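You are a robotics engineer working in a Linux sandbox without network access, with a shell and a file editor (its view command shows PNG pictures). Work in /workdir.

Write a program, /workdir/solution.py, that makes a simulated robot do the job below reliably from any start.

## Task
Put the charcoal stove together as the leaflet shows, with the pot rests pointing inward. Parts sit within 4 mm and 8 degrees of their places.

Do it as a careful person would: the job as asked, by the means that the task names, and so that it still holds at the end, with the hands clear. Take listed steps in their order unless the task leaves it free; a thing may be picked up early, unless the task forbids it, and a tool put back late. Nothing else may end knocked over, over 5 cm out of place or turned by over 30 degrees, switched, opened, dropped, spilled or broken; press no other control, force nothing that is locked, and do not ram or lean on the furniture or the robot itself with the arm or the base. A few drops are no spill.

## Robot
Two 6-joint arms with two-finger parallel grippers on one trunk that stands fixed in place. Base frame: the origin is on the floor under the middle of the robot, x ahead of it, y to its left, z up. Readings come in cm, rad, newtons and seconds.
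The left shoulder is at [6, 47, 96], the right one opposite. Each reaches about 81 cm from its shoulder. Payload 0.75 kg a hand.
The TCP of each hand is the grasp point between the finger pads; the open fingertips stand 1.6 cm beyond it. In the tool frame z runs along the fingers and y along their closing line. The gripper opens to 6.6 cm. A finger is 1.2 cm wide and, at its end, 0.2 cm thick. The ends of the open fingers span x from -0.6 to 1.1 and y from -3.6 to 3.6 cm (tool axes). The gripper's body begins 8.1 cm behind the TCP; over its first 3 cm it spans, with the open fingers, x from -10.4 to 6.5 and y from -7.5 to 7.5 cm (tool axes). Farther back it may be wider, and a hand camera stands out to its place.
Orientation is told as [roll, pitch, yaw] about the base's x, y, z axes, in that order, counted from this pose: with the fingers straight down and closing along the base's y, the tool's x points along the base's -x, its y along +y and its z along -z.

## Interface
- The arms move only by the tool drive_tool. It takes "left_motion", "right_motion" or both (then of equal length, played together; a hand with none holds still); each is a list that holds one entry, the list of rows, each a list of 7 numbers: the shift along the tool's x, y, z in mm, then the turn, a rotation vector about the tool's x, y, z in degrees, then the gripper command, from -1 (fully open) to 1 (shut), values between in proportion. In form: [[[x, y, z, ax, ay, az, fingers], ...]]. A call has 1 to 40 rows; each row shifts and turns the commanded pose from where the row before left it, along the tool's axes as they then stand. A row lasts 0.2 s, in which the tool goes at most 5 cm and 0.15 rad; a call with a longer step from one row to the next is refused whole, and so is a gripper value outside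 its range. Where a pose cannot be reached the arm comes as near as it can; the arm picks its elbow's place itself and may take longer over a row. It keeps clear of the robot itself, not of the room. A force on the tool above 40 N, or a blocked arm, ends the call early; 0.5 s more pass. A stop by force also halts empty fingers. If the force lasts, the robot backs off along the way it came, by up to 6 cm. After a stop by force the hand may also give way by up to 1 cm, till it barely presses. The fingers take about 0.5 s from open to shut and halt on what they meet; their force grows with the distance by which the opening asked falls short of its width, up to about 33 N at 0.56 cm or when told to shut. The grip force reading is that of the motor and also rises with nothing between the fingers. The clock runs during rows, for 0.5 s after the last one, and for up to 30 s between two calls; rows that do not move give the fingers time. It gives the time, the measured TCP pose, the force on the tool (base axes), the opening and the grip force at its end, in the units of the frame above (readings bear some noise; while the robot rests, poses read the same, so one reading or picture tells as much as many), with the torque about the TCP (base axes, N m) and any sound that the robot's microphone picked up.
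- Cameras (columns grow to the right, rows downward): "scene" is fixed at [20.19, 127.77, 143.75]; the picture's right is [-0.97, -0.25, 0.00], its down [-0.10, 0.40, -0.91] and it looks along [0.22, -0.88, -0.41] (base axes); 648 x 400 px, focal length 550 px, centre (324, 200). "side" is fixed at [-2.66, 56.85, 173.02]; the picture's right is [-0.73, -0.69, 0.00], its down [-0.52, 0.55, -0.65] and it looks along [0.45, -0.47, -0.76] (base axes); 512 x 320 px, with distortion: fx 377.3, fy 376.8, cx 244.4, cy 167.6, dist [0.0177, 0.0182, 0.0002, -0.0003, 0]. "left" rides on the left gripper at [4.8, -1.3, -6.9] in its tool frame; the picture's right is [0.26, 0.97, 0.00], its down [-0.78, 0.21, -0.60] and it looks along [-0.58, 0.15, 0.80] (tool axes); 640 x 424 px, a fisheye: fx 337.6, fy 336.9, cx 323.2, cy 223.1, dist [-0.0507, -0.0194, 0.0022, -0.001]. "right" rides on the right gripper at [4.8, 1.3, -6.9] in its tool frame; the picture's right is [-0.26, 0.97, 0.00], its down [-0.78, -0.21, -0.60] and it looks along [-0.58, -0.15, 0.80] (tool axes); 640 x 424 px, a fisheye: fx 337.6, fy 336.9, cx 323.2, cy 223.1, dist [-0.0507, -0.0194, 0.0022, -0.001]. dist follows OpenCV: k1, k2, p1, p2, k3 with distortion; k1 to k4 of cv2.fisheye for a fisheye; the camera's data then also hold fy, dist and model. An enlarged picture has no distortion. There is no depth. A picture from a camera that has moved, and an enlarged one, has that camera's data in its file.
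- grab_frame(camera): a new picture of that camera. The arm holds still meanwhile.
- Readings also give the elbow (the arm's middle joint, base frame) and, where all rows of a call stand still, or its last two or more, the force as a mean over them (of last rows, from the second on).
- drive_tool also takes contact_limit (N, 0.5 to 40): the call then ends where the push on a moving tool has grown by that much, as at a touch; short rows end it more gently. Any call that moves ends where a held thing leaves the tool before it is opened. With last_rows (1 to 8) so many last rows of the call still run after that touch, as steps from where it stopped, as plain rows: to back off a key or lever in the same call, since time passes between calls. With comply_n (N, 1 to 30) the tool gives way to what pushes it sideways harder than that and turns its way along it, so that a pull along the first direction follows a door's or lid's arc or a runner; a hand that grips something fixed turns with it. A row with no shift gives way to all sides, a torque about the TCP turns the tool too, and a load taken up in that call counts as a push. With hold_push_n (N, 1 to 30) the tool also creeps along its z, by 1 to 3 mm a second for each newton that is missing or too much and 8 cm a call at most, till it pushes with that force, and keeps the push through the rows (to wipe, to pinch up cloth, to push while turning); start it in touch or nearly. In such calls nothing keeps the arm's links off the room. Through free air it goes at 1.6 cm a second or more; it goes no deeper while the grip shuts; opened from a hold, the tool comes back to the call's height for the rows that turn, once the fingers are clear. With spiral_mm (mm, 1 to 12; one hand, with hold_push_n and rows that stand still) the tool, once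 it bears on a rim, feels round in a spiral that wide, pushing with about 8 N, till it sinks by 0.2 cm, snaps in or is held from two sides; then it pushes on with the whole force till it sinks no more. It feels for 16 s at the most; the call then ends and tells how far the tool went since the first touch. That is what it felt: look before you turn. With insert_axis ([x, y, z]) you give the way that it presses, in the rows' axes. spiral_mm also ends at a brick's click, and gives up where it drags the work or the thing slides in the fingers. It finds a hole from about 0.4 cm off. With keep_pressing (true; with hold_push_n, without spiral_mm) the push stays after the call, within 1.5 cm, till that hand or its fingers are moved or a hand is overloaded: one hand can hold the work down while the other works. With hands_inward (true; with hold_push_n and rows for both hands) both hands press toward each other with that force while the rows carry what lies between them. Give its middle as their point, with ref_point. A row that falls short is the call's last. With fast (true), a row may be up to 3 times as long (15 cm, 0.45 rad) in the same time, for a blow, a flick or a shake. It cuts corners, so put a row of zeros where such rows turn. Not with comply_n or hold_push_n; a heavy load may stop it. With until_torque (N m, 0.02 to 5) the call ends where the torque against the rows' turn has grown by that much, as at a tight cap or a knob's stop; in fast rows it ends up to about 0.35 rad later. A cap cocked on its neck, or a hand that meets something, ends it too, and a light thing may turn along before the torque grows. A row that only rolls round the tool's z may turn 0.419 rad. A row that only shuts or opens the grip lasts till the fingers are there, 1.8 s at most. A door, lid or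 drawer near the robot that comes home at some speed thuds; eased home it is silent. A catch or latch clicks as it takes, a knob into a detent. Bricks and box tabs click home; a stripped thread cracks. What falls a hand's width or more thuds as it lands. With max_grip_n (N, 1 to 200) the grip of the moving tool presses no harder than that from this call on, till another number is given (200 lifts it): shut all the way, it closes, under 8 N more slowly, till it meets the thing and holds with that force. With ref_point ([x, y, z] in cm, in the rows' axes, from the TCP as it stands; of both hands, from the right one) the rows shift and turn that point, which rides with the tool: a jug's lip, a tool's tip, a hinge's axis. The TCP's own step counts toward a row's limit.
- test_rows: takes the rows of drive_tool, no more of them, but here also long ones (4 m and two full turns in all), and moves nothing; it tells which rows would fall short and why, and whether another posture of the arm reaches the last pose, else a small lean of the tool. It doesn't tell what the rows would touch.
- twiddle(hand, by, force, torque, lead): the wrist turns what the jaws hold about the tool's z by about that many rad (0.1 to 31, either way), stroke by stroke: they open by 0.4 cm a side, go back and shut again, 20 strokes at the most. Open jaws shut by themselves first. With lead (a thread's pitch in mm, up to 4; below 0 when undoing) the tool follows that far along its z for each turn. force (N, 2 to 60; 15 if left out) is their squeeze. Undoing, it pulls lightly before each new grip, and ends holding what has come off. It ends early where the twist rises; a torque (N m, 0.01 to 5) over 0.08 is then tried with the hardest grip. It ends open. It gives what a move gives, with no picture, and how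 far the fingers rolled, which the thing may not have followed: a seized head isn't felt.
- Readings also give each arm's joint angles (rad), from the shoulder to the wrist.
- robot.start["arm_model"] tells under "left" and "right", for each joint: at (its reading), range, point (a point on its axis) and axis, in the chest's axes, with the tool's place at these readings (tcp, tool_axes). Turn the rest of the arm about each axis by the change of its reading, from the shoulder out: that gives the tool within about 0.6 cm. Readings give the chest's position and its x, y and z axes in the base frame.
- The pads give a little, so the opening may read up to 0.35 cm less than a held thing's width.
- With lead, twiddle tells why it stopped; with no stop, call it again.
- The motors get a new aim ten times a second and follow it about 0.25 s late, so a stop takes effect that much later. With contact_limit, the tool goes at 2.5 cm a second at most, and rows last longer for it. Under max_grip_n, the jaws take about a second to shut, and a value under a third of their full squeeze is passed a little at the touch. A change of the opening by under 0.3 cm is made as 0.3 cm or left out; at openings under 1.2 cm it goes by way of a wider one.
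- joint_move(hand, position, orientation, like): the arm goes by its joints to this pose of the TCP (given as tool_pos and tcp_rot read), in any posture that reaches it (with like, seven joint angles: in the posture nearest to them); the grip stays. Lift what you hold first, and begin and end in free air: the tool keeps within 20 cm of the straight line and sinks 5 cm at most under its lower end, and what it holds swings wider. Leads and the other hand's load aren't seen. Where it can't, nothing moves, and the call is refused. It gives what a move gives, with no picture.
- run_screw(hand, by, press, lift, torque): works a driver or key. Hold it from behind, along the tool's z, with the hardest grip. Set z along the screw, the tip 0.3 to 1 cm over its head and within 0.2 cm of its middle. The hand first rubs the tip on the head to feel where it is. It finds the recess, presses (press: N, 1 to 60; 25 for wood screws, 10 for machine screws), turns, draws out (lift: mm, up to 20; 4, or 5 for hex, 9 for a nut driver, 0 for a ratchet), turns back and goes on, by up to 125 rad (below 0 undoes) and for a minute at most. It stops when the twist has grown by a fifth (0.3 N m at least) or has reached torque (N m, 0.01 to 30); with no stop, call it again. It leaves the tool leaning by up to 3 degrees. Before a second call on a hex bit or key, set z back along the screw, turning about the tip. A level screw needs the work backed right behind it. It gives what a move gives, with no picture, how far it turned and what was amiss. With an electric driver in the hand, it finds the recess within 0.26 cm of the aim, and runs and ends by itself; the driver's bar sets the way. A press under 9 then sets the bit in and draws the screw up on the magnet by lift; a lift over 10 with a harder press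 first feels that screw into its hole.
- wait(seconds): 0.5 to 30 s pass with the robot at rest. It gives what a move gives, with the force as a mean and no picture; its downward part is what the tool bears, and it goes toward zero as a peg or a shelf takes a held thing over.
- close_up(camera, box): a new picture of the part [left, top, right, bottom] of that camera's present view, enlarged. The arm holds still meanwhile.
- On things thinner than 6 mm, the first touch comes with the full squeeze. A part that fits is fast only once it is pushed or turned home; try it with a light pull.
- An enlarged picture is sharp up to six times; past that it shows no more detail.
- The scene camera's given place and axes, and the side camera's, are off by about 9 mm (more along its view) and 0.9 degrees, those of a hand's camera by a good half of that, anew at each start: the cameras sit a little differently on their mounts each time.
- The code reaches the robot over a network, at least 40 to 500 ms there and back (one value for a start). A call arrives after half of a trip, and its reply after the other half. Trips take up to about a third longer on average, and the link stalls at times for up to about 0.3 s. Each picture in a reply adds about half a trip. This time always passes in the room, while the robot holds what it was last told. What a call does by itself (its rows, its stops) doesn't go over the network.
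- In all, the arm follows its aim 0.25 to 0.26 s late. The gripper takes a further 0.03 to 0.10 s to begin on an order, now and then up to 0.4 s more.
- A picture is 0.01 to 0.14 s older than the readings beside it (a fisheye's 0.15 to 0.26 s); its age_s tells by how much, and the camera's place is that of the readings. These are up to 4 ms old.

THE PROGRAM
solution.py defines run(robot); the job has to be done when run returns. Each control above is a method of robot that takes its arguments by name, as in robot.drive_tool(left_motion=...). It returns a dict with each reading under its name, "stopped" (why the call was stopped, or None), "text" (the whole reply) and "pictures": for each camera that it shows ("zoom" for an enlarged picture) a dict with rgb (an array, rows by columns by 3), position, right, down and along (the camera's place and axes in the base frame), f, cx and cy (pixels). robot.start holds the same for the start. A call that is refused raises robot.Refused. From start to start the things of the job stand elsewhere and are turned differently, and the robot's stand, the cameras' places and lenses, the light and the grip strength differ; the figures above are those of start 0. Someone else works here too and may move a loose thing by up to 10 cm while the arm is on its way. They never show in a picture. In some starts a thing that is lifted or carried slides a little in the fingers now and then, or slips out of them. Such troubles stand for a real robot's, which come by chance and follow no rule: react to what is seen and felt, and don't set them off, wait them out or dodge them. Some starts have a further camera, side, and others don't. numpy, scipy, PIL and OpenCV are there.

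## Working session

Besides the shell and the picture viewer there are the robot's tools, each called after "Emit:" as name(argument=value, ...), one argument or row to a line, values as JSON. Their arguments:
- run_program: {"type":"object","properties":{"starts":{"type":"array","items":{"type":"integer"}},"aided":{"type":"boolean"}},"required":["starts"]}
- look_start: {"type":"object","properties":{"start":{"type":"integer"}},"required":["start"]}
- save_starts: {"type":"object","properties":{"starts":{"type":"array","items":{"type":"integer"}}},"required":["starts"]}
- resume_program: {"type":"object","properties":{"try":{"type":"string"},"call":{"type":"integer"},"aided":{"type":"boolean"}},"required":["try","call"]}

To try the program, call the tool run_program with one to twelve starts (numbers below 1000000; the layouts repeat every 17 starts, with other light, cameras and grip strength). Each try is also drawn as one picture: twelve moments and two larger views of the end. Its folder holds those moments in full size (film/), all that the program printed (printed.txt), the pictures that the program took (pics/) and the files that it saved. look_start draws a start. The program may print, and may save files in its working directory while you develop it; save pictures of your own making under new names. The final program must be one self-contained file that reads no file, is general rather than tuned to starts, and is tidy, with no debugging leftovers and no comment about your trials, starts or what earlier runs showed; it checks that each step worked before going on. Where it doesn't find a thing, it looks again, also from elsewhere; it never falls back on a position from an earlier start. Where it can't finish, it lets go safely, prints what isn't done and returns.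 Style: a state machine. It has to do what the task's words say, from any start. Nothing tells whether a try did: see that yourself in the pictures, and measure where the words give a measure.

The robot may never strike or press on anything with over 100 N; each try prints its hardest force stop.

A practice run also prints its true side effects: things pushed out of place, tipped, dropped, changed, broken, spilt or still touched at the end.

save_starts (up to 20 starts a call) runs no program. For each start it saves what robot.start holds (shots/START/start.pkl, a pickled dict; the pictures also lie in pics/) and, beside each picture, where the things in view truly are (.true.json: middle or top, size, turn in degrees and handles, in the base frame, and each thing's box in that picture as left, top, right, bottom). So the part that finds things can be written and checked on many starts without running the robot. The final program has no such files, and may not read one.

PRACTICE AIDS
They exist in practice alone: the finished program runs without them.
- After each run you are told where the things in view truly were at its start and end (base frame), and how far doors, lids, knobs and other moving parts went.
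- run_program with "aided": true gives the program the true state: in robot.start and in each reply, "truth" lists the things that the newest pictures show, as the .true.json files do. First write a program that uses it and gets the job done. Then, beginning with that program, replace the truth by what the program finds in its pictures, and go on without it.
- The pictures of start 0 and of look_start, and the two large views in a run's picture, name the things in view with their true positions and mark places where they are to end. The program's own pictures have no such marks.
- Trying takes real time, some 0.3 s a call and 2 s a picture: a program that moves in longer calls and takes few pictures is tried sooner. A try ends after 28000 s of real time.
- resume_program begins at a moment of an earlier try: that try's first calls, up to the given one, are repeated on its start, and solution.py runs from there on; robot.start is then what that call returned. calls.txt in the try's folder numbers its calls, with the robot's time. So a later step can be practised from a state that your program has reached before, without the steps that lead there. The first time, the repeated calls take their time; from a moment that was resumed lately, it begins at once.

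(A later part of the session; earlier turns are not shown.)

View /workdir/runs/045_start91/film.png

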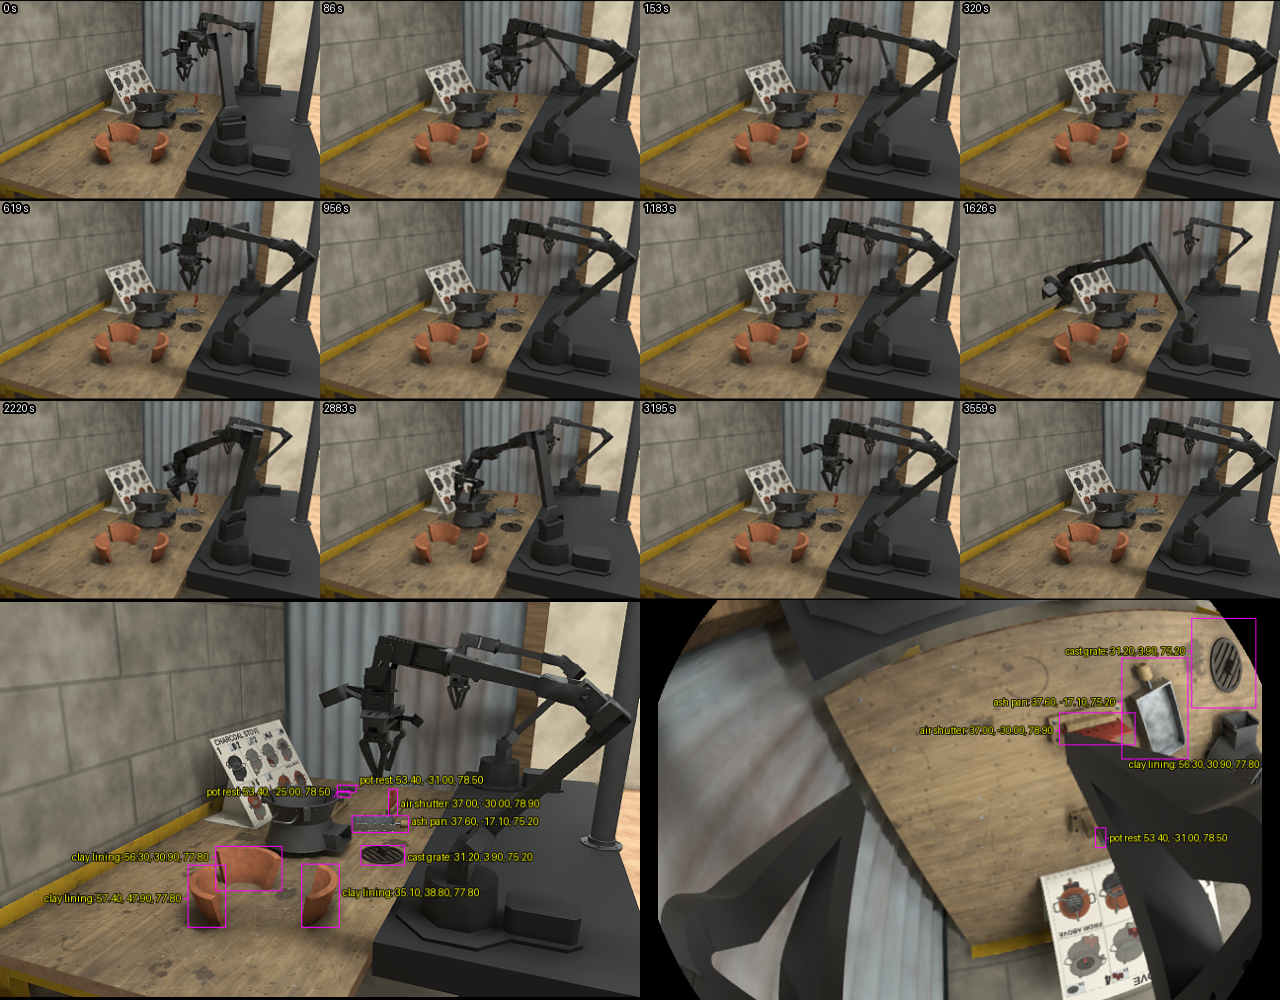

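```bash
cd /workdir && cat src/90_job.py
```

```text
# ---------------------------------------------------------------- the job

class Job(Worker):
    """A state machine: each state is a method that gives the next one, or None at the end."""
    SURVEY = [(21, 40, 110, 0), (24, 14, 110, 8), (41, 30, 108, 0), (44, 46, 108, 0)]
    AIMS = [(0, 0), (0.15, 0), (-0.15, 0), (0.4, 0), (0, 0.2), (0, -0.2), (0.65, 0), (-0.35, 0)]
    MOST_STEPS, MOST_TROUBLES, MOST_FITTINGS = 250, 24, 4

    def __init__(self, robot):
        super().__init__(robot)
        self.mishaps = Trouble, robot.Refused
        self.plan = self.way_back = self.body_way = self.trouble = None
        self.troubles, self.tried_grasps, self.body_placed, self.reviewed = 0, [], False, False

    def run(self):
        state = self.survey
        for _ in range(self.MOST_STEPS):
            try:
                state = state()
            except self.mishaps as trouble:
                print("Trouble:", trouble)
                self.trouble, self.troubles = trouble, self.troubles + 1
                state = self.recover if self.troubles < self.MOST_TROUBLES else None
            if state is None:
                break
        self.finish()

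    def survey(self):
        """Looks over the bench with both hands, and then at each thing closely."""
        world, views = self.world, []
        for x, y, z, lean in self.SURVEY:
            self.rig.move({arm: arm.joints(fingers_down(x, -y * arm.sign, z, lean)) for arm in self.rig.arms})
            for hand in world.hands:
                if not hand.calibrated:
                    world.calibrate(hand)
                view = world.view(hand)
                views.append((hand, hand.arm.q, view))
                for thing in world.known():
                    world.measure(hand, view, thing)
                for thing in world.things:
                    if thing.lost:
                        worth, match, local = world.find(hand, view, thing, world.SEARCHED)
                        if worth > SURE + 0.04:
                            world.settle(hand, thing, match, local)
        self.rig.move({hand.arm: self.home(hand) for hand in world.hands})
        for thing in world.known():
            self.confirm(thing, thing.middle)
        for thing in world.things:
            thing.doubtful = thing.lost and not self.search(thing)
            if thing.lost and thing.kind not in LEAFLET:
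                raise Trouble("the %s can't be found" % thing.kind.name)
        for rack in RACKS:
            world.unpack(*world.all(rack))
        world.chart(views)
        return self.check

    def choose(self):
        """Works out what comes next in the leaflet's order, and what has to make room for it first."""
        world = self.world
        kind = next((kind for kind in LEAFLET if world.free_seats(kind)), None)
        if kind is None:
            return None if self.reviewed else self.review
        if kind is PAN and any(pan.parent is world.body and in_mouth(pan) for pan in world.all(PAN)):
            return self.slide_pan
        if kind is LINING and any(map(in_bay, world.loose(LINING))):
            return self.centre_lining
        if not self.body_placed and self.body_way is None:
            self.body_way = way_to_station(self.planner, FROM_ABOVE)
            self.body_placed = self.body_way is None
        body_path = [] if self.body_placed else [(BODY, T) for T in self.body_way]
        mouth_path = [(part, world.body.pose @ part.seats[seat] @ T) for part in (PAN, SHUTTER)
                      for seat in world.free_seats(part) for T in part.way]
        held = list(filter(None, map(world.held, world.hands)))
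        blocking = [thing for thing in in_the_way(world, mouth_path or body_path) if thing.kind in FROM_ABOVE]
        if body_path and not (mouth_path or held or blocking):
            return self.move_body
        urgent = held + [thing for thing in world.loose(kind) if thing.parent is world.body] + blocking
        strays = [thing for thing in world.loose(kind) if thing.strayed]
        for things in filter(None, [urgent[:1]] if urgent else [strays[:1], world.loose(kind)]):
            keep_clear, station = [], None
            if things[0].kind in FROM_ABOVE and mouth_path + body_path or held and held[0].setbacks > 1:
                keep_clear, station = mouth_path + body_path, self.body_way[-1] if body_path else world.body.pose
            self.plan = self.planner.next_carry(things, keep_clear, station, self.tried_grasps)
            if self.plan:
                break
        if held:
            self.plan = self.plan or self.way_back
            return self.put
        awkward = (urgent + strays + world.loose(kind))[0]
        if self.plan is None and seat_of(awkward, NEAR) is not None:
            awkward.fittings, awkward.doubtful = self.MOST_FITTINGS, True
            return self.check
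        if self.plan is None or awkward is self.plan.thing and awkward.strayed and awkward.setbacks > 2:
            shove = self.planner.shove(awkward)
            if shove:
                self.plan = shove
                return self.shove
        return self.plan and self.pick

    def shove(self):
        """Pushes a thing that can't be grasped where it lies a little way along."""
        thing, hand, grasp = self.plan.thing, self.plan.hand, self.plan.grasp
        self.go_home(self.world.other(hand))
        stroke = (self.plan.base.pose @ self.plan.way[0] - thing.pose)[:2, 3]
        self.reach_for(hand, thing, grasp, 0)
        thing.hand_to(self.world.bench)
        thing.local, thing.setbacks = shift(*stroke / 2) @ thing.local, 0
        thing.lost = thing.doubtful = True
        self.glide({hand: shift(*stroke) @ hand.pose}, 4, False)
        self.glide({hand: shift(*-unit(stroke)) @ hand.pose @ STAND_OFF})
        return self.check

    def pick(self):
        """Takes the planned thing up."""
        thing, hand, grasp = self.plan.thing, self.plan.hand, self.plan.grasp
        self.reviewed = False
        self.go_home(self.world.other(hand))
        self.reach_for(hand, thing, grasp, self.plan.width)
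        way = np.array([self.planner.way_out(thing), thing.pose])
        self.way_back = dataclasses.replace(self.plan, base=thing.parent, way=inv(thing.parent.pose) @ way)
        self.take(hand, thing, grasp, self.plan.width)
        hand.arm.load = thing.kind.weight
        self.lead(hand, thing, way[0])
        self.watch(hand, thing, self.world.bench)
        return self.put

    def put(self):
        """Carries the held thing to its seat, or to its place on the bench, and lets it go there."""
        thing, hand, base, way = self.plan.thing, self.plan.hand, self.plan.base, self.plan.way
        self.go_home(self.world.other(hand))
        self.travel(hand, hand.joints(base.pose @ way[0] @ inv(thing.local)))
        self.watch(hand, thing, base)
        for T in way[1:-2]:
            self.lead(hand, thing, base.pose @ T)
            self.watch(hand, thing, base)
        if base is self.world.bench:
            self.feed(hand, thing, base, shift(z=0.9) @ way[-1], way[-1])
        elif not any(self.insert(hand, thing, base, way, *offset) for offset in self.AIMS):
            raise Trouble("the %s doesn't go in" % thing.kind.name)
        thing.hand_to(base)
        if base is self.world.body and self.plan is not self.way_back:
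            self.world.doubt_fitted([thing.kind])
            thing.put(base, shift(z=-thing.kind.way[-1][2, 3]) @ way[-1], thing.kind.play)
            thing.fittings += 1
        else:
            thing.put(base, way[-1], thing.leeway())
        thing.doubtful = True
        self.let_go([hand])
        return self.check

    def take_in_place(self, part, hold):
        """Grips a part that lies near its seat by one of these grasps, and gives the hand."""
        world, part.fittings, self.reviewed = self.world, part.fittings + 1, False
        way = np.array([part.local, nearest_seat(part)[1]])
        costs = hold.weakness + hold.blindness + repeat_cost(hold.grasps, self.tried_grasps) + [
            self.planner.effort(hand, world.body.pose @ way[None], hold.grasps, hold.widths,
                                placed(world.known(part)))[0] for hand in world.hands]
        if np.isinf(costs.min()):
            raise Trouble("the %s is out of reach" % hold.name)
        hand, grasp = (some[k] for some, k in zip((world.hands, hold.grasps), divmod(costs.argmin(), costs.shape[1])))
        self.tried_grasps.append(grasp)
        self.go_home(world.other(hand))
        self.reach_for(hand, part, grasp, hold.widths[0])
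        self.take(hand, part, grasp, hold.widths[0])
        return hand

    def slide_pan(self):
        """Slides the pan, which lies in the mouth, to its stop by the knob."""
        body, seat = self.world.body, shift(0.15, 0, 0.1) @ PAN.seats[0]
        pan, = self.world.all(PAN)
        hand = self.take_in_place(pan, KNOB)
        try:
            self.feed(hand, pan, body, shift(min((inv(body.pose) @ pan.pose - seat)[0, 3], -1.6)) @ seat, seat)
        finally:
            pan.hand_to(body)
            pan.put(body, shift(min((pan.local - PAN.seats[0])[0, 3], 0)) @ PAN.seats[0], PAN.play)
            pan.doubtful = True
        self.let_go([hand])
        return self.check

    def centre_lining(self):
        """Lifts a lining that stands a little off its place, or has caught before a rib, and sets it right."""
        body, lining = self.world.body, next(filter(in_bay, self.world.loose(LINING)))
        seat, lining.doubtful = nearest_seat(lining)[1], True
        hand = self.take_in_place(lining, BRIM)
        hand.arm.load = LINING.weight
        try:
            self.lead(hand, lining, shift(z=1.8) @ lining.pose, speed=4)
            self.watch(hand, lining, body)
            self.insert(hand, lining, body, seat @ BRIM.way, 0, 0)
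        finally:
            lining.put(body, seat, LINING.play)
            self.world.doubt_fitted([LINING])
        self.let_go([hand])
        return self.check

    def check(self):
        """Makes sure where each doubtful thing is, and whether it sits in a seat."""
        for thing in self.world.things:
            if thing.doubtful:
                if thing.lost or not self.inspect(thing):
                    stood = not thing.lost and thing.parent is self.world.bench and tilt_of(thing.pose) < 5
                    thing.lost = True
                    if not ((stood or thing.kind is BODY) and self.search(thing)
                            or thing.kind is not BODY and self.hunt(thing)):
                        print("The %s can't be found." % thing.kind.name)
                        return None
                past_mending = self.world.locked(thing) or thing.fittings >= self.MOST_FITTINGS
                thing.seat, thing.doubtful = seat_of(thing, NEAR if past_mending else None), False
        return self.choose

    def move_body(self):
        """Carries the body by both handles to where the arms reach into it."""
        world, body, hands = self.world, self.world.body, self.world.hands
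        holds = handle_holds(self.planner, self.body_way)[1]
        for hand in hands:
            self.go_home(hand)
        for hand in hands:
            self.reach_for(hand, body, holds[hand], BODY.widths[0])
        self.grip(hands, BODY.widths[0])
        start, station, hover = body.pose, self.body_way[-1], shift(z=0.9)
        holds = {hand: inv(start) @ hand.pose for hand in hands}
        self.body_way, body.doubtful = None, True
        try:
            for T, share, free in ([(hover @ start, 0.5, True)]
                                   + [(hover @ blend(start, station, t), 0.5, False) for t in np.linspace(0, 1, 6)]
                                   + [(station, 0, False)]):
                for hand in hands:
                    hand.arm.load = share * BODY.weight
                self.glide({hand: T @ holds[hand] for hand in hands}, 4, free)
        finally:
            T = blend(*(hand.pose @ inv(holds[hand]) for hand in hands), 0.5)
            body.put(world.bench, shift(*T[:2, 3]) @ turn("z", yaw_of(T)), body.leeway())
        self.let_go(hands)
        body.doubtful = not self.inspect(body)
        self.body_placed = (not body.doubtful and norm((body.pose - station)[:3, 3]) < 1.5
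                            and angle_between(body.pose, station) < 6)
        return self.check

    def review(self):
        """Looks at every part once more, from above and at the mouth."""
        world, eyes = self.world, []
        parts = world.doubt_fitted(LEAFLET)
        for point in ((0, 0, 14), (0, 0, 14), (-13, 0, 6)):
            hand = self.aim(apply(world.body.pose, point), 24, eyes, parts)
            for thing, seen in zip(parts, self.keep_in_sight(hand, [world.body] + parts)[1:]):
                thing.doubtful = thing.doubtful and not seen or seat_of(thing) is None
        self.reviewed = True
        return self.check

    def recover(self):
        """Gets the hands free after a trouble, and doubts what it may have changed."""
        world, empty = self.world, []
        if world.on_bench is None:
            return self.survey
        if isinstance(self.trouble, Missing):
            self.trouble.thing.doubtful = True
        elif self.plan:
            self.tried_grasps.append(self.plan.grasp)
            self.plan.thing.setbacks += 1
        for hand in world.hands:
            thing = world.held(hand)
            if thing and hand.arm.opening < 0.15:
                thing.hand_to(world.bench)
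                thing.lost = thing.doubtful = True
                hand.arm.load = 0.0
            if not world.held(hand) and (hand.arm.asked_opening == 0 or self.beside(hand)):
                empty.append(hand)
                for thing in self.beside(hand):
                    thing.doubtful = thing.parent not in world.hands and thing.kind in [BODY] + LEAFLET
        if world.body.doubtful:
            self.body_way, self.body_placed = None, False
        if empty:
            self.let_go(empty)
        for hand in filter(world.held, world.hands):
            self.lead(hand, world.held(hand), self.planner.way_out(world.held(hand)))
        return self.check

    def finish(self):
        """Puts back what is still held, takes the hands away and tells what is left undone."""
        world = self.world
        with contextlib.suppress(*self.mishaps):
            if any(map(world.held, world.hands)):
                self.plan = self.way_back
                self.put()
        for hand in world.hands:
            with contextlib.suppress(*self.mishaps):
                if self.beside(hand):
                    self.let_go([hand])
                self.go_home(hand)
        undone = [kind.name for kind in LEAFLET for seat in range(len(kind.seats))
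                  if all(seat_of(thing, ALLOWED) != seat for thing in world.all(kind))]
        print("Not fitted: " + ", ".join(undone) if undone else "The stove is put together.")


def run(robot):
    Job(robot).run()
```

```bash
cd /workdir && cat src/60_world.py
```

```text
# ---------------------------------------------------------------- where things are

PINCH = shift(0.35, 0, 1)  # where the pads press, in the tool's frame


class Belief:
    """One Kalman filter over the errors of all frames."""

    def __init__(self):
        self.frames, self.covariance = [], np.zeros((0, 0))

    def add(self, frame, spread):
        self.frames.append(frame)
        self.covariance = np.pad(self.covariance, (0, 6))
        self.covariance[-6:, -6:] = spread
        return slice(len(self.covariance) - 6, len(self.covariance))

    def correct(self, frame, viewpoint, seen, noise):
        """Takes in that one frame was seen to have this pose in another."""
        made = np.zeros(len(self.covariance))
        for _ in range(3):
            expected, slope = frame.seen_from(viewpoint)
            shared = self.covariance @ slope.T
            gain = shared @ inv(slope @ shared + noise)
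            changes = gain @ (to_step(inv(expected) @ seen) + slope @ made) - made
            made += changes
            for one, change in zip(self.frames, changes.reshape(-1, 6)):
                one.nudge(change)
        self.covariance -= gain @ shared.T
        self.covariance = (self.covariance + self.covariance.T) / 2


class Frame:
    """An uncertain pose within a parent frame."""

    def __init__(self, belief, parent, local, spread):
        self.belief, self.parent, self.local = belief, parent, local
        self.slots = belief.add(self, spread)

    @property
    def pose(self):
        return self.parent.pose @ self.local if self.parent else self.local

    def slope(self):
        """How the filter's errors move this frame, in its own axes."""
        slope = np.zeros((6, len(self.belief.covariance)))
        slope[:, self.slots] = np.eye(6)
        return slope + adjoint(inv(self.local)) @ self.parent.slope() if self.parent else slope

    def nudge(self, step):
        self.local = self.local @ to_pose(step)

    def seen_from(self, frame):
        T = inv(frame.pose) @ self.pose
        return T, self.slope() - adjoint(inv(T)) @ frame.slope()

    def loosen(self, spread):
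        self.belief.covariance[self.slots, self.slots] += spread

    def fade(self, kept, spread):
        self.belief.covariance[self.slots] *= kept
        self.belief.covariance[:, self.slots] *= kept
        self.loosen((1 - kept ** 2) * spread)

    def put(self, parent, local, spread):
        self.parent, self.local = parent, local
        self.fade(0, spread)

    def hand_to(self, parent):
        local, slope = self.seen_from(parent)
        change = np.eye(len(self.belief.covariance))
        change[self.slots] = slope
        self.belief.covariance = change @ self.belief.covariance @ change.T
        self.parent, self.local = parent, local


class Wrist(Frame):
    """The tool as the joints' readings give it, each with an offset that is learnt."""

    def __init__(self, belief, arm):
        super().__init__(belief, None, None, np.diag([0.02, 0.02, 0.02, 0.05, 0.05, 0.06]) ** 2)
        self.arm, self.offsets = arm, np.zeros(6)

    @property
    def pose(self):
        return self.arm.tool(self.arm.q + self.offsets)

    def slope(self):
        return adjoint(pose(self.pose[:3, :3].T)) @ self.arm.jacobian(self.arm.q + self.offsets) @ super().slope()

    def nudge(self, step):
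        self.offsets = self.offsets + step


class Hand(Frame):
    """The tool where it truly is, with its camera."""
    SLACK = doubt(0.12, 0.3)

    def __init__(self, belief, arm):
        super().__init__(belief, Wrist(belief, arm), np.eye(4), self.SLACK)
        self.arm, self.name = arm, arm.name
        self.camera = Frame(belief, self, np.eye(4), doubt(0.45, 0.5))
        self.wood, self.calibrated = None, False

    def catch_up(self):
        kept = np.exp(-0.01 - self.arm.travel / 0.8)
        self.local, self.arm.travel = to_pose(kept * to_step(self.local)), 0.0
        self.fade(kept, self.SLACK)

    def joints(self, T):
        return self.arm.joints(T @ inv(self.local)) - self.parent.offsets

    def tool(self, q):
        return self.arm.tool(q + self.parent.offsets) @ self.local


class Thing(Frame):
    """It is lost until it has been found; seat tells which of its kind's seats it has been seen in."""

    def __init__(self, kind, parent):
        super().__init__(parent.belief, parent, shift(50), np.zeros((6, 6)))
        self.kind, self.seat, self.fittings, self.setbacks = kind, None, 0, 0
        self.lost, self.doubtful, self.strayed = True, False, False

    @property
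    def middle(self):
        return apply(self.pose, self.kind.middle)

    def leeway(self):
        """How it may have slid, in the fingers or where it lies."""
        if isinstance(self.parent, Hand):
            return carried(inv(self.local) @ PINCH, doubt(0.35, 0.08, 0.35, 2.5, 10, 2.5))
        if self.parent.parent:
            return upright_doubt(self.kind, self.pose, 0.3, 4)
        return upright_doubt(self.kind, self.pose, 0.8, 0.8, 0.02, 0.2, 0.2, 6)


def upright_doubt(kind, T, *sizes):
    """A covariance about a thing's middle, in the room's axes, told in the thing's own frame."""
    return carried(pose(T[:3, :3].T, kind.middle), doubt(*sizes))


ALLOWED, NEAR = 0.4, 1.0  # how far off its seat a part counts as fitted, and as taking that seat up
SURE = 0.58  # the merit from which a find counts
DECK_EDGE = (17.8, 83.5)  # x and z of the front edge of the deck that the arms stand on


class World:
    """Keeps track of the hands and the things by looking."""
    MATCH_NOISE = doubt(0.015, 0.3)
    SAME_PITCH = doubt(99, 99, 99, 99, 0.05, 99)  # for a sight that can't tell a pitch: it is kept as it is believed
    SEARCHED = np.mgrid[19:82:1.5, -66:75:1.5, 0:1].reshape(3, -1).T

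    def __init__(self, robot, arms):
        self.robot, self.belief = robot, Belief()
        self.hands = [Hand(self.belief, arm) for arm in arms]
        self.bench = Frame(self.belief, None, shift(z=75), doubt(0, 0, 1.5, 0, 0, 0))
        self.things = [Thing(kind, self.bench) for kind in LAID_OUT]
        self.fence, self.off_bench, self.on_bench = np.array([[1.0, 0, -62]]), None, None

    def all(self, kind):
        return [thing for thing in self.things if thing.kind is kind]

    @property
    def body(self):
        return self.things[0]

    def known(self, *but):
        return [thing for thing in self.things
                if not thing.lost and thing not in but and not (thing.parent is self.body and self.body.lost)]

    def other(self, hand):
        return self.hands[hand is self.hands[0]]

    def loose(self, kind):
        return [thing for thing in self.all(kind) if thing.seat is None]

    def free_seats(self, kind):
        return sorted(set(range(len(kind.seats))) - {thing.seat for thing in self.all(kind)})

    def doubt_fitted(self, kinds):
        """Asks for a new look at the parts of these kinds in the body, and gives them."""
        parts = [thing for thing in self.known() if thing.parent is self.body and thing.kind in kinds]
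        for part in parts:
            part.loosen(part.kind.play / 4)
            part.doubtful = True
        return parts

    def niches(self, thing):
        """The poses in the body and in a stand that a thing may have slid into."""
        kind = thing.kind
        poses = [self.body.pose @ seat @ T for seat in kind.seats for T in (shift(), kind.way[-1])]
        poses += [stand.pose @ T for rack in RACKS if rack.part is kind for stand in self.all(rack.stand)
                  for T in rack.places]
        return [T for T in poses if all(norm(apply(T, kind.middle) - other.middle) > 1 for other in self.known(thing))]

    def locked(self, thing):
        """Whether a part in the body is kept there by a later one."""
        return any(other.seat is not None for other in self.all(LOCKED_BY.get(thing.kind)))

    def held(self, hand):
        return next((thing for thing in self.known() if thing.parent is hand), None)

    def chart(self, views):
        """Notes where the bench is bare, and draws a fence round that, the robot and the things."""
        spots, votes, benches = apply(self.bench.pose, self.SEARCHED), 0, []
        for hand, q, view in views:
            back = inv(hand.tool(q) @ hand.camera.local)
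            benches.append((view, back @ self.bench.pose))
            shown = view.shows(apply(back, spots), apply(back @ hand.camera.pose, self.screens(hand)))
            votes += shown * np.where(view.read(view.colours, view.project(apply(back, spots))) == WOOD, 1, -1)
        things = np.concatenate([apply(thing.pose, thing.kind.points) for thing in self.known()])[:, :2]
        off = (votes <= 0) & (KDTree(things).query(spots[:, :2])[0] > 2.5)
        for outward, ends in ((-X, (-50 * Y, 50 * Y)), (Y, (32 * X, 75 * X)), (-Y, (32 * X, 75 * X))):
            least = max(thing.middle @ outward for thing in self.known()) + 3
            off |= self.SEARCHED @ outward > bench_edge(benches, np.linspace(*ends, 100), outward, least)
        self.off_bench = self.SEARCHED[off]
        handy = self.SEARCHED[(abs(self.SEARCHED - (46, 3, 0)) < (16, 58, 1)).all(1)]
        self.on_bench = handy[KDTree(self.off_bench).query(handy)[0] > 6]
        shoulders = [hand.arm.shoulder[:2] for hand in self.hands]
        self.fence = ConvexHull(np.r_[things, self.on_bench[:, :2], shoulders]).equations

    def headroom(self, points):
        """How clear points are of the bench, the robot's trunk and whatever may stand beyond the fence."""
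        beyond = (points[..., :2] @ self.fence[:, :2].T + self.fence[:, 2]).max(-1)
        floor = self.bench.local[2, 3] + np.clip(1.5 * (beyond - 3), 0, 26)
        posts = [np.maximum(norm(offset[..., :2], axis=-1), offset[..., 2]) - 8
                 for offset in (points - hand.arm.shoulder for hand in self.hands)]
        return np.min([points[..., 2] - floor, (points[..., ::2] - DECK_EDGE).max(-1), *posts], axis=0)

    def picture(self, hand):
        return self.robot.grab_frame(camera=hand.name)["pictures"][hand.name]

    def calibrate(self, hand):
        """Finds how the camera sits by the open fingers, and the colour of the bench below."""
        view = View(self.picture(hand))
        guess = inv(view.pose) @ hand.arm.read_pose
        match = best_match(view, fingers_shape(FULLY_OPEN), guess, carried(inv(guess), doubt(0.5, 0.5)),
                           np.zeros((0, 3, 3)), 6)
        hand.camera.put(hand, inv(match.pose), carried(match.pose, doubt(0.02, 0.4)))
        view.cover(apply(match.pose, fingers_shape(FULLY_OPEN).triangles), 4)
        ahead = self.SEARCHED[(abs(self.SEARCHED - (48, 0, 0)) < (14, 55, 1)).all(1)]
        hand.wood = view.commonest_chroma(apply(inv(view.pose) @ self.bench.pose, ahead))
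        hand.calibrated = match.score > 0.7

    def view(self, hand):
        hand.catch_up()
        view = View(self.picture(hand), hand.wood)
        view.cover(apply(inv(hand.camera.local), fingers_shape(round(hand.arm.opening, 1)).triangles), 4)
        return view

    def screens(self, hand, *but):
        back = inv(hand.camera.pose)
        return np.concatenate([np.zeros((0, 3, 3))] + [apply(back @ thing.pose, thing.kind.shape.triangles)
                                                       for thing in self.known(*but)])

    def look(self, hand, things):
        """Takes a picture; tells of each thing whether it was seen where it should be, or None if out of sight."""
        view = self.view(hand)
        return [self.measure(hand, view, thing) for thing in things]

    def measure(self, hand, view, thing):
        guess, slope = thing.seen_from(hand.camera)
        screens = self.screens(hand, thing)
        trace = Trace(view, thing.kind.shape, guess, screens, 300)
        if trace.length < 120:
            return None
        if thing.kind is REST and down_the_peg(inv(guess)[:3, 3]):
            self.belief.correct(thing, hand.camera, guess, self.SAME_PITCH)
        spread = slope @ self.belief.covariance @ slope.T + carried(shift(*trace.points.mean(0)), self.MATCH_NOISE)
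        match = best_match(view, thing.kind.shape, guess, spread, screens)
        if match.worth < 0.65 or match.surprise > 15:
            moved = best_match(view, thing.kind.shape, guess, spread + thing.leeway(), screens, 5)
            if moved.worth_beside(match) > max(match.worth + (0.13 if thing.parent is hand else 0.07), 0.5):
                thing.loosen(thing.leeway())
                match = moved
        if match.worth < 0.45 or (match.worth < 0.62 and thing.parent is not hand
                                  and colour_share(view, thing.kind, match.pose, screens, 0) < 0.5):
            return False if trace.length > max(300, 35 * thing.kind.radius) else None
        self.take_in(hand, thing, match)
        return True

    def find_swung(self, hand, view, thing):
        """Looks for a held thing that has swung far round in the fingers."""
        swings = PINCH @ turn("y", np.arange(-135, 136, 15)) @ inv(PINCH)
        match = max((best_match(view, thing.kind.shape, guess, thing.leeway(), self.screens(hand, thing), 2)
                     for guess in inv(hand.camera.local) @ swings @ thing.local),
                    key=lambda match: match.worth * (match.length > 300))
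        found = match.worth > 0.65 and match.length > 300
        if found:
            thing.put(hand, hand.camera.local @ match.pose, thing.leeway())
            self.take_in(hand, thing, match)
        return found

    def take_in(self, hand, thing, match):
        about_middle = functools.partial(carried, shift(*match.middle))
        spread = inv(match.information + inv(about_middle(doubt(3, 20))))
        self.belief.correct(thing, hand.camera, match.pose @ to_pose(spread @ match.gradient),
                            2 * spread + about_middle(self.MATCH_NOISE))

    def unexplained(self, hand, view, kind, screens, alike):
        """The pixels of a thing's colour that the known things alike don't account for, and those that tell nothing.

        Patches much too wide for the thing count as the room behind the bench.
        """
        eye = inv(self.bench.pose) @ hand.camera.pose
        falls = -view.rays(np.indices(view.size).T) @ eye[2, :3]
        girth = np.median(kind.high - kind.low) * view.focal[0] * np.maximum(falls, 0.05) / eye[2, 3]
        known = view.shadow(screens, 1)
        patches = ndimage.label(ndimage.binary_opening((view.colours == WOOD) | known, iterations=2) & ~view.covered)[0]
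        bare = (np.bincount(patches.ravel())[patches] > 1500) & (patches > 0)
        blind = view.covered | view.shadow(alike, 1) | (clearance(clearance(bare) > girth) < girth)
        return (view.colours == kind.colour) & ~blind, blind

    def guesses(self, hand, view, kind, screens, spots):
        """Poses on the bench at which the thing would lie on its colour, with little of that colour around it."""
        mask, blind = self.unexplained(hand, view, kind, screens, screens)
        near = clearance(mask)
        inside, around = np.where(blind, 0.45, np.exp(-near / 6)), np.where(blind, 0.3, mask)
        bench = inv(hand.camera.pose) @ self.bench.pose
        middles = apply(bench, spots + kind.middle * Z)
        pixels, size = view.project(middles), view.focal[0] * kind.radius / norm(middles, axis=1)
        spots = spots[(view.read(near, pixels) < 0.4 * size) & ~view.read(view.covered, pixels)]
        origins, found = apply(bench, spots)[:, None], []
        for lie in turn("z", np.arange(0, 360 // len(kind.twins), 15)) @ kind.lies[0]:
            T = pose(bench[:3, :3]) @ lie
            points, normals = origins + apply(T, kind.skin[::3]), kind.skin_normals[::3] @ T[:3, :3].T
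            centres = points.mean(1, keepdims=True)
            outward = np.cross(unit(centres), np.cross(points - centres + normals, unit(centres)))
            weights = dot(outward, outward)
            fit = (view.read(inside, view.project(points)).mean(1) - 0.8 / weights.sum(1)
                   * dot(weights, view.read(around, view.project(points + 2 * unit(outward)))))
            for _ in range(min(3, len(fit))):
                best = spots[fit.argmax()]
                found.append((fit.max(), shift(*best) @ lie))
                fit[norm(spots - best, axis=1) < kind.radius] = -1
        found.sort(key=lambda guess: -guess[0])
        return [T for fit, T in found[:14] if fit > max(0.35, found[0][0] - 0.25)]

    def find(self, hand, view, thing, spots):
        """Looks for an upright thing at spots on the bench; gives the merit, the match and its pose there."""
        bench, slope = self.bench.seen_from(hand.camera)
        kind, screens, eye = thing.kind, self.screens(hand, thing), inv(bench)[:3, 3]

        def tried(local):
            guess = bench @ local
            spread = (upright_doubt(kind, local, 10, 10, 0.05, 0.3, 0.3, 8)
                      + carried(inv(local), slope @ self.belief.covariance @ slope.T))
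            sideways = view.flow(guess, kind.middle[None])[1][0] * norm(apply(guess, kind.middle)) / view.focal[0]
            spread = inv(inv(spread) + sideways.T @ sideways / 1.3 ** 2)
            for start in likely_poses(view, kind.shape, guess, spread, screens, 1):
                match = Match(view, kind.shape, start, guess, 2 * spread, screens)
                if match.length > 150:
                    shown = view.shows(apply(match.pose, kind.skin), screens).mean()
                    yield (merit(view, kind, match, screens) * min(1, 0.4 + shown), match,
                           laid_flat(kind, inv(bench) @ match.pose, local, eye))

        found = [one for local in self.guesses(hand, view, kind, screens, spots) for one in tried(local)]
        if found:
            best = max(found, key=first)[2]
            found += [one for other in kind.lookalikes for one in tried(best @ other)]
        return max(found, key=first, default=(0.0, None, None))

    def settle(self, hand, thing, match, local):
        """Takes in that a thing was found on the bench."""
        thing.put(self.bench, local, upright_doubt(thing.kind, local, 20, 20, 0.03, 0.2, 0.2, 45))
        thing.lost = False
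        self.take_in(hand, thing, match)

    def regain(self, thing, T):
        """Takes in that a lost part was found at a pose."""
        points = apply(inv(self.body.pose) @ T, thing.kind.points)
        parent = self.body if norm(points.mean(0)[:2]) < 14 and points[:, 2].min() > 1.7 else self.bench
        thing.put(parent, inv(parent.pose) @ T, upright_doubt(thing.kind, T, 0.3, 0.3, 0.2, 2, 2, 3))
        thing.lost, thing.strayed = False, True

    def unpack(self, rack):
        """From here on a stand and the parts in it are things of their own."""
        kind, rack.kind = rack.kind, rack.kind.stand
        for place in kind.places:
            part = Thing(kind.part, rack)
            part.put(rack, place, upright_doubt(kind.part, place, 0.15, 3))
            part.lost = False
            self.things.append(part)


def bench_edge(views, line, outward, least):
    """How far outward of a line the bench ends: at the first long straight edge that the views agree on."""
    distances, total, seen = least + np.arange(0, 45, 0.5), 0, 0
    lines = line + np.linspace(-3, 3, 9)[:, None, None] * np.linspace(-outward, outward, len(line))
    for view, bench in views:
        pixels = view.project(apply(bench, lines + distances[:, None, None, None] * outward))
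        tone, shown = np.log(view.read(view.tone, pixels)), ~view.read(view.covered, pixels)
        contrast, shown = norm(tone[2:] - tone[:-2], axis=-1), shown[2:] & shown[:-2]
        strength = shown * contrast ** 2 / (contrast ** 2 + 0.12 ** 2)
        total += ndimage.maximum_filter1d(strength.sum(2).max(1), 3)
        seen += shown.sum(2).max(1)
    score = total / (seen + 50)
    return distances[1 + np.argmax(score > 0.82 * score.max())]


def colour_share(view, kind, T, screens, reach):
    """How much of a thing at a pose before the camera lies within some pixels of its colour."""
    points = apply(T, kind.skin)
    seen = view.shows(points, np.r_[apply(T, kind.shape.triangles), screens])
    right = (view.read(view.colour_gaps[kind.colour], view.project(points[seen])) <= reach).sum()
    return min(1.0, (right + 2) / (0.8 * seen.sum() + 2))


def merit(view, kind, match, screens):
    """A match's score, lessened where the thing would lie on the wrong colour."""
    return match.score * colour_share(view, kind, match.pose, screens, 2.5) - 0.003 * match.surprise


def laid_flat(kind, T, like, eye):
    """The pose nearest to T, as seen from the eye, in which the thing lies on the bench as it does in another."""
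    level = turn("z", yaw_of(T @ inv(like))) @ like
    here, seen = apply(level, kind.middle), apply(T, kind.middle)
    return shift(*(eye + (seen - eye) * (here[2] - eye[2]) / (seen[2] - eye[2]) - here)) @ level


def nearest_seat(thing):
    """The seat that a thing in the body is nearest to, and the thing's pose in it."""
    kind = thing.kind
    return min(((seat, T @ twin) for seat, T in enumerate(kind.seats) for twin in kind.twins),
               key=lambda seat: norm(apply(seat[1] - thing.local, kind.points)))


def sits_at(thing, T, within=None):
    """Whether a thing is within some cm of a pose, or else within its kind's margin.

    A cm counts as 20 degrees. A seat bears a part up, so an offset downward is mostly the pictures' and counts half.
    """
    x, y, z = apply(thing.local - T, thing.kind.middle)
    return max(norm((x, y, max(z, z / 2))), angle_between(T, thing.local) / 20) < (within or thing.kind.margin)


def seat_of(thing, within=None):
    """The seat that a thing sits well in, if any."""
    if thing.lost or getattr(thing.parent, "kind", None) is not BODY:
        return None
    seat, T = nearest_seat(thing)
    return seat if sits_at(thing, T, within) else None


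def in_bay(lining):
    return seat_of(lining, NEAR) is not None and tilt_of(lining.local) < 3


def in_mouth(pan):
    """Whether the pan, given in the body's frame, lies far enough in the mouth to be slid on."""
    return (abs((pan.local - PAN.seats[0])[:3, 3]) < (7, 1, 1)).all() and angle_between(pan.local, PAN.seats[0]) < 12
```

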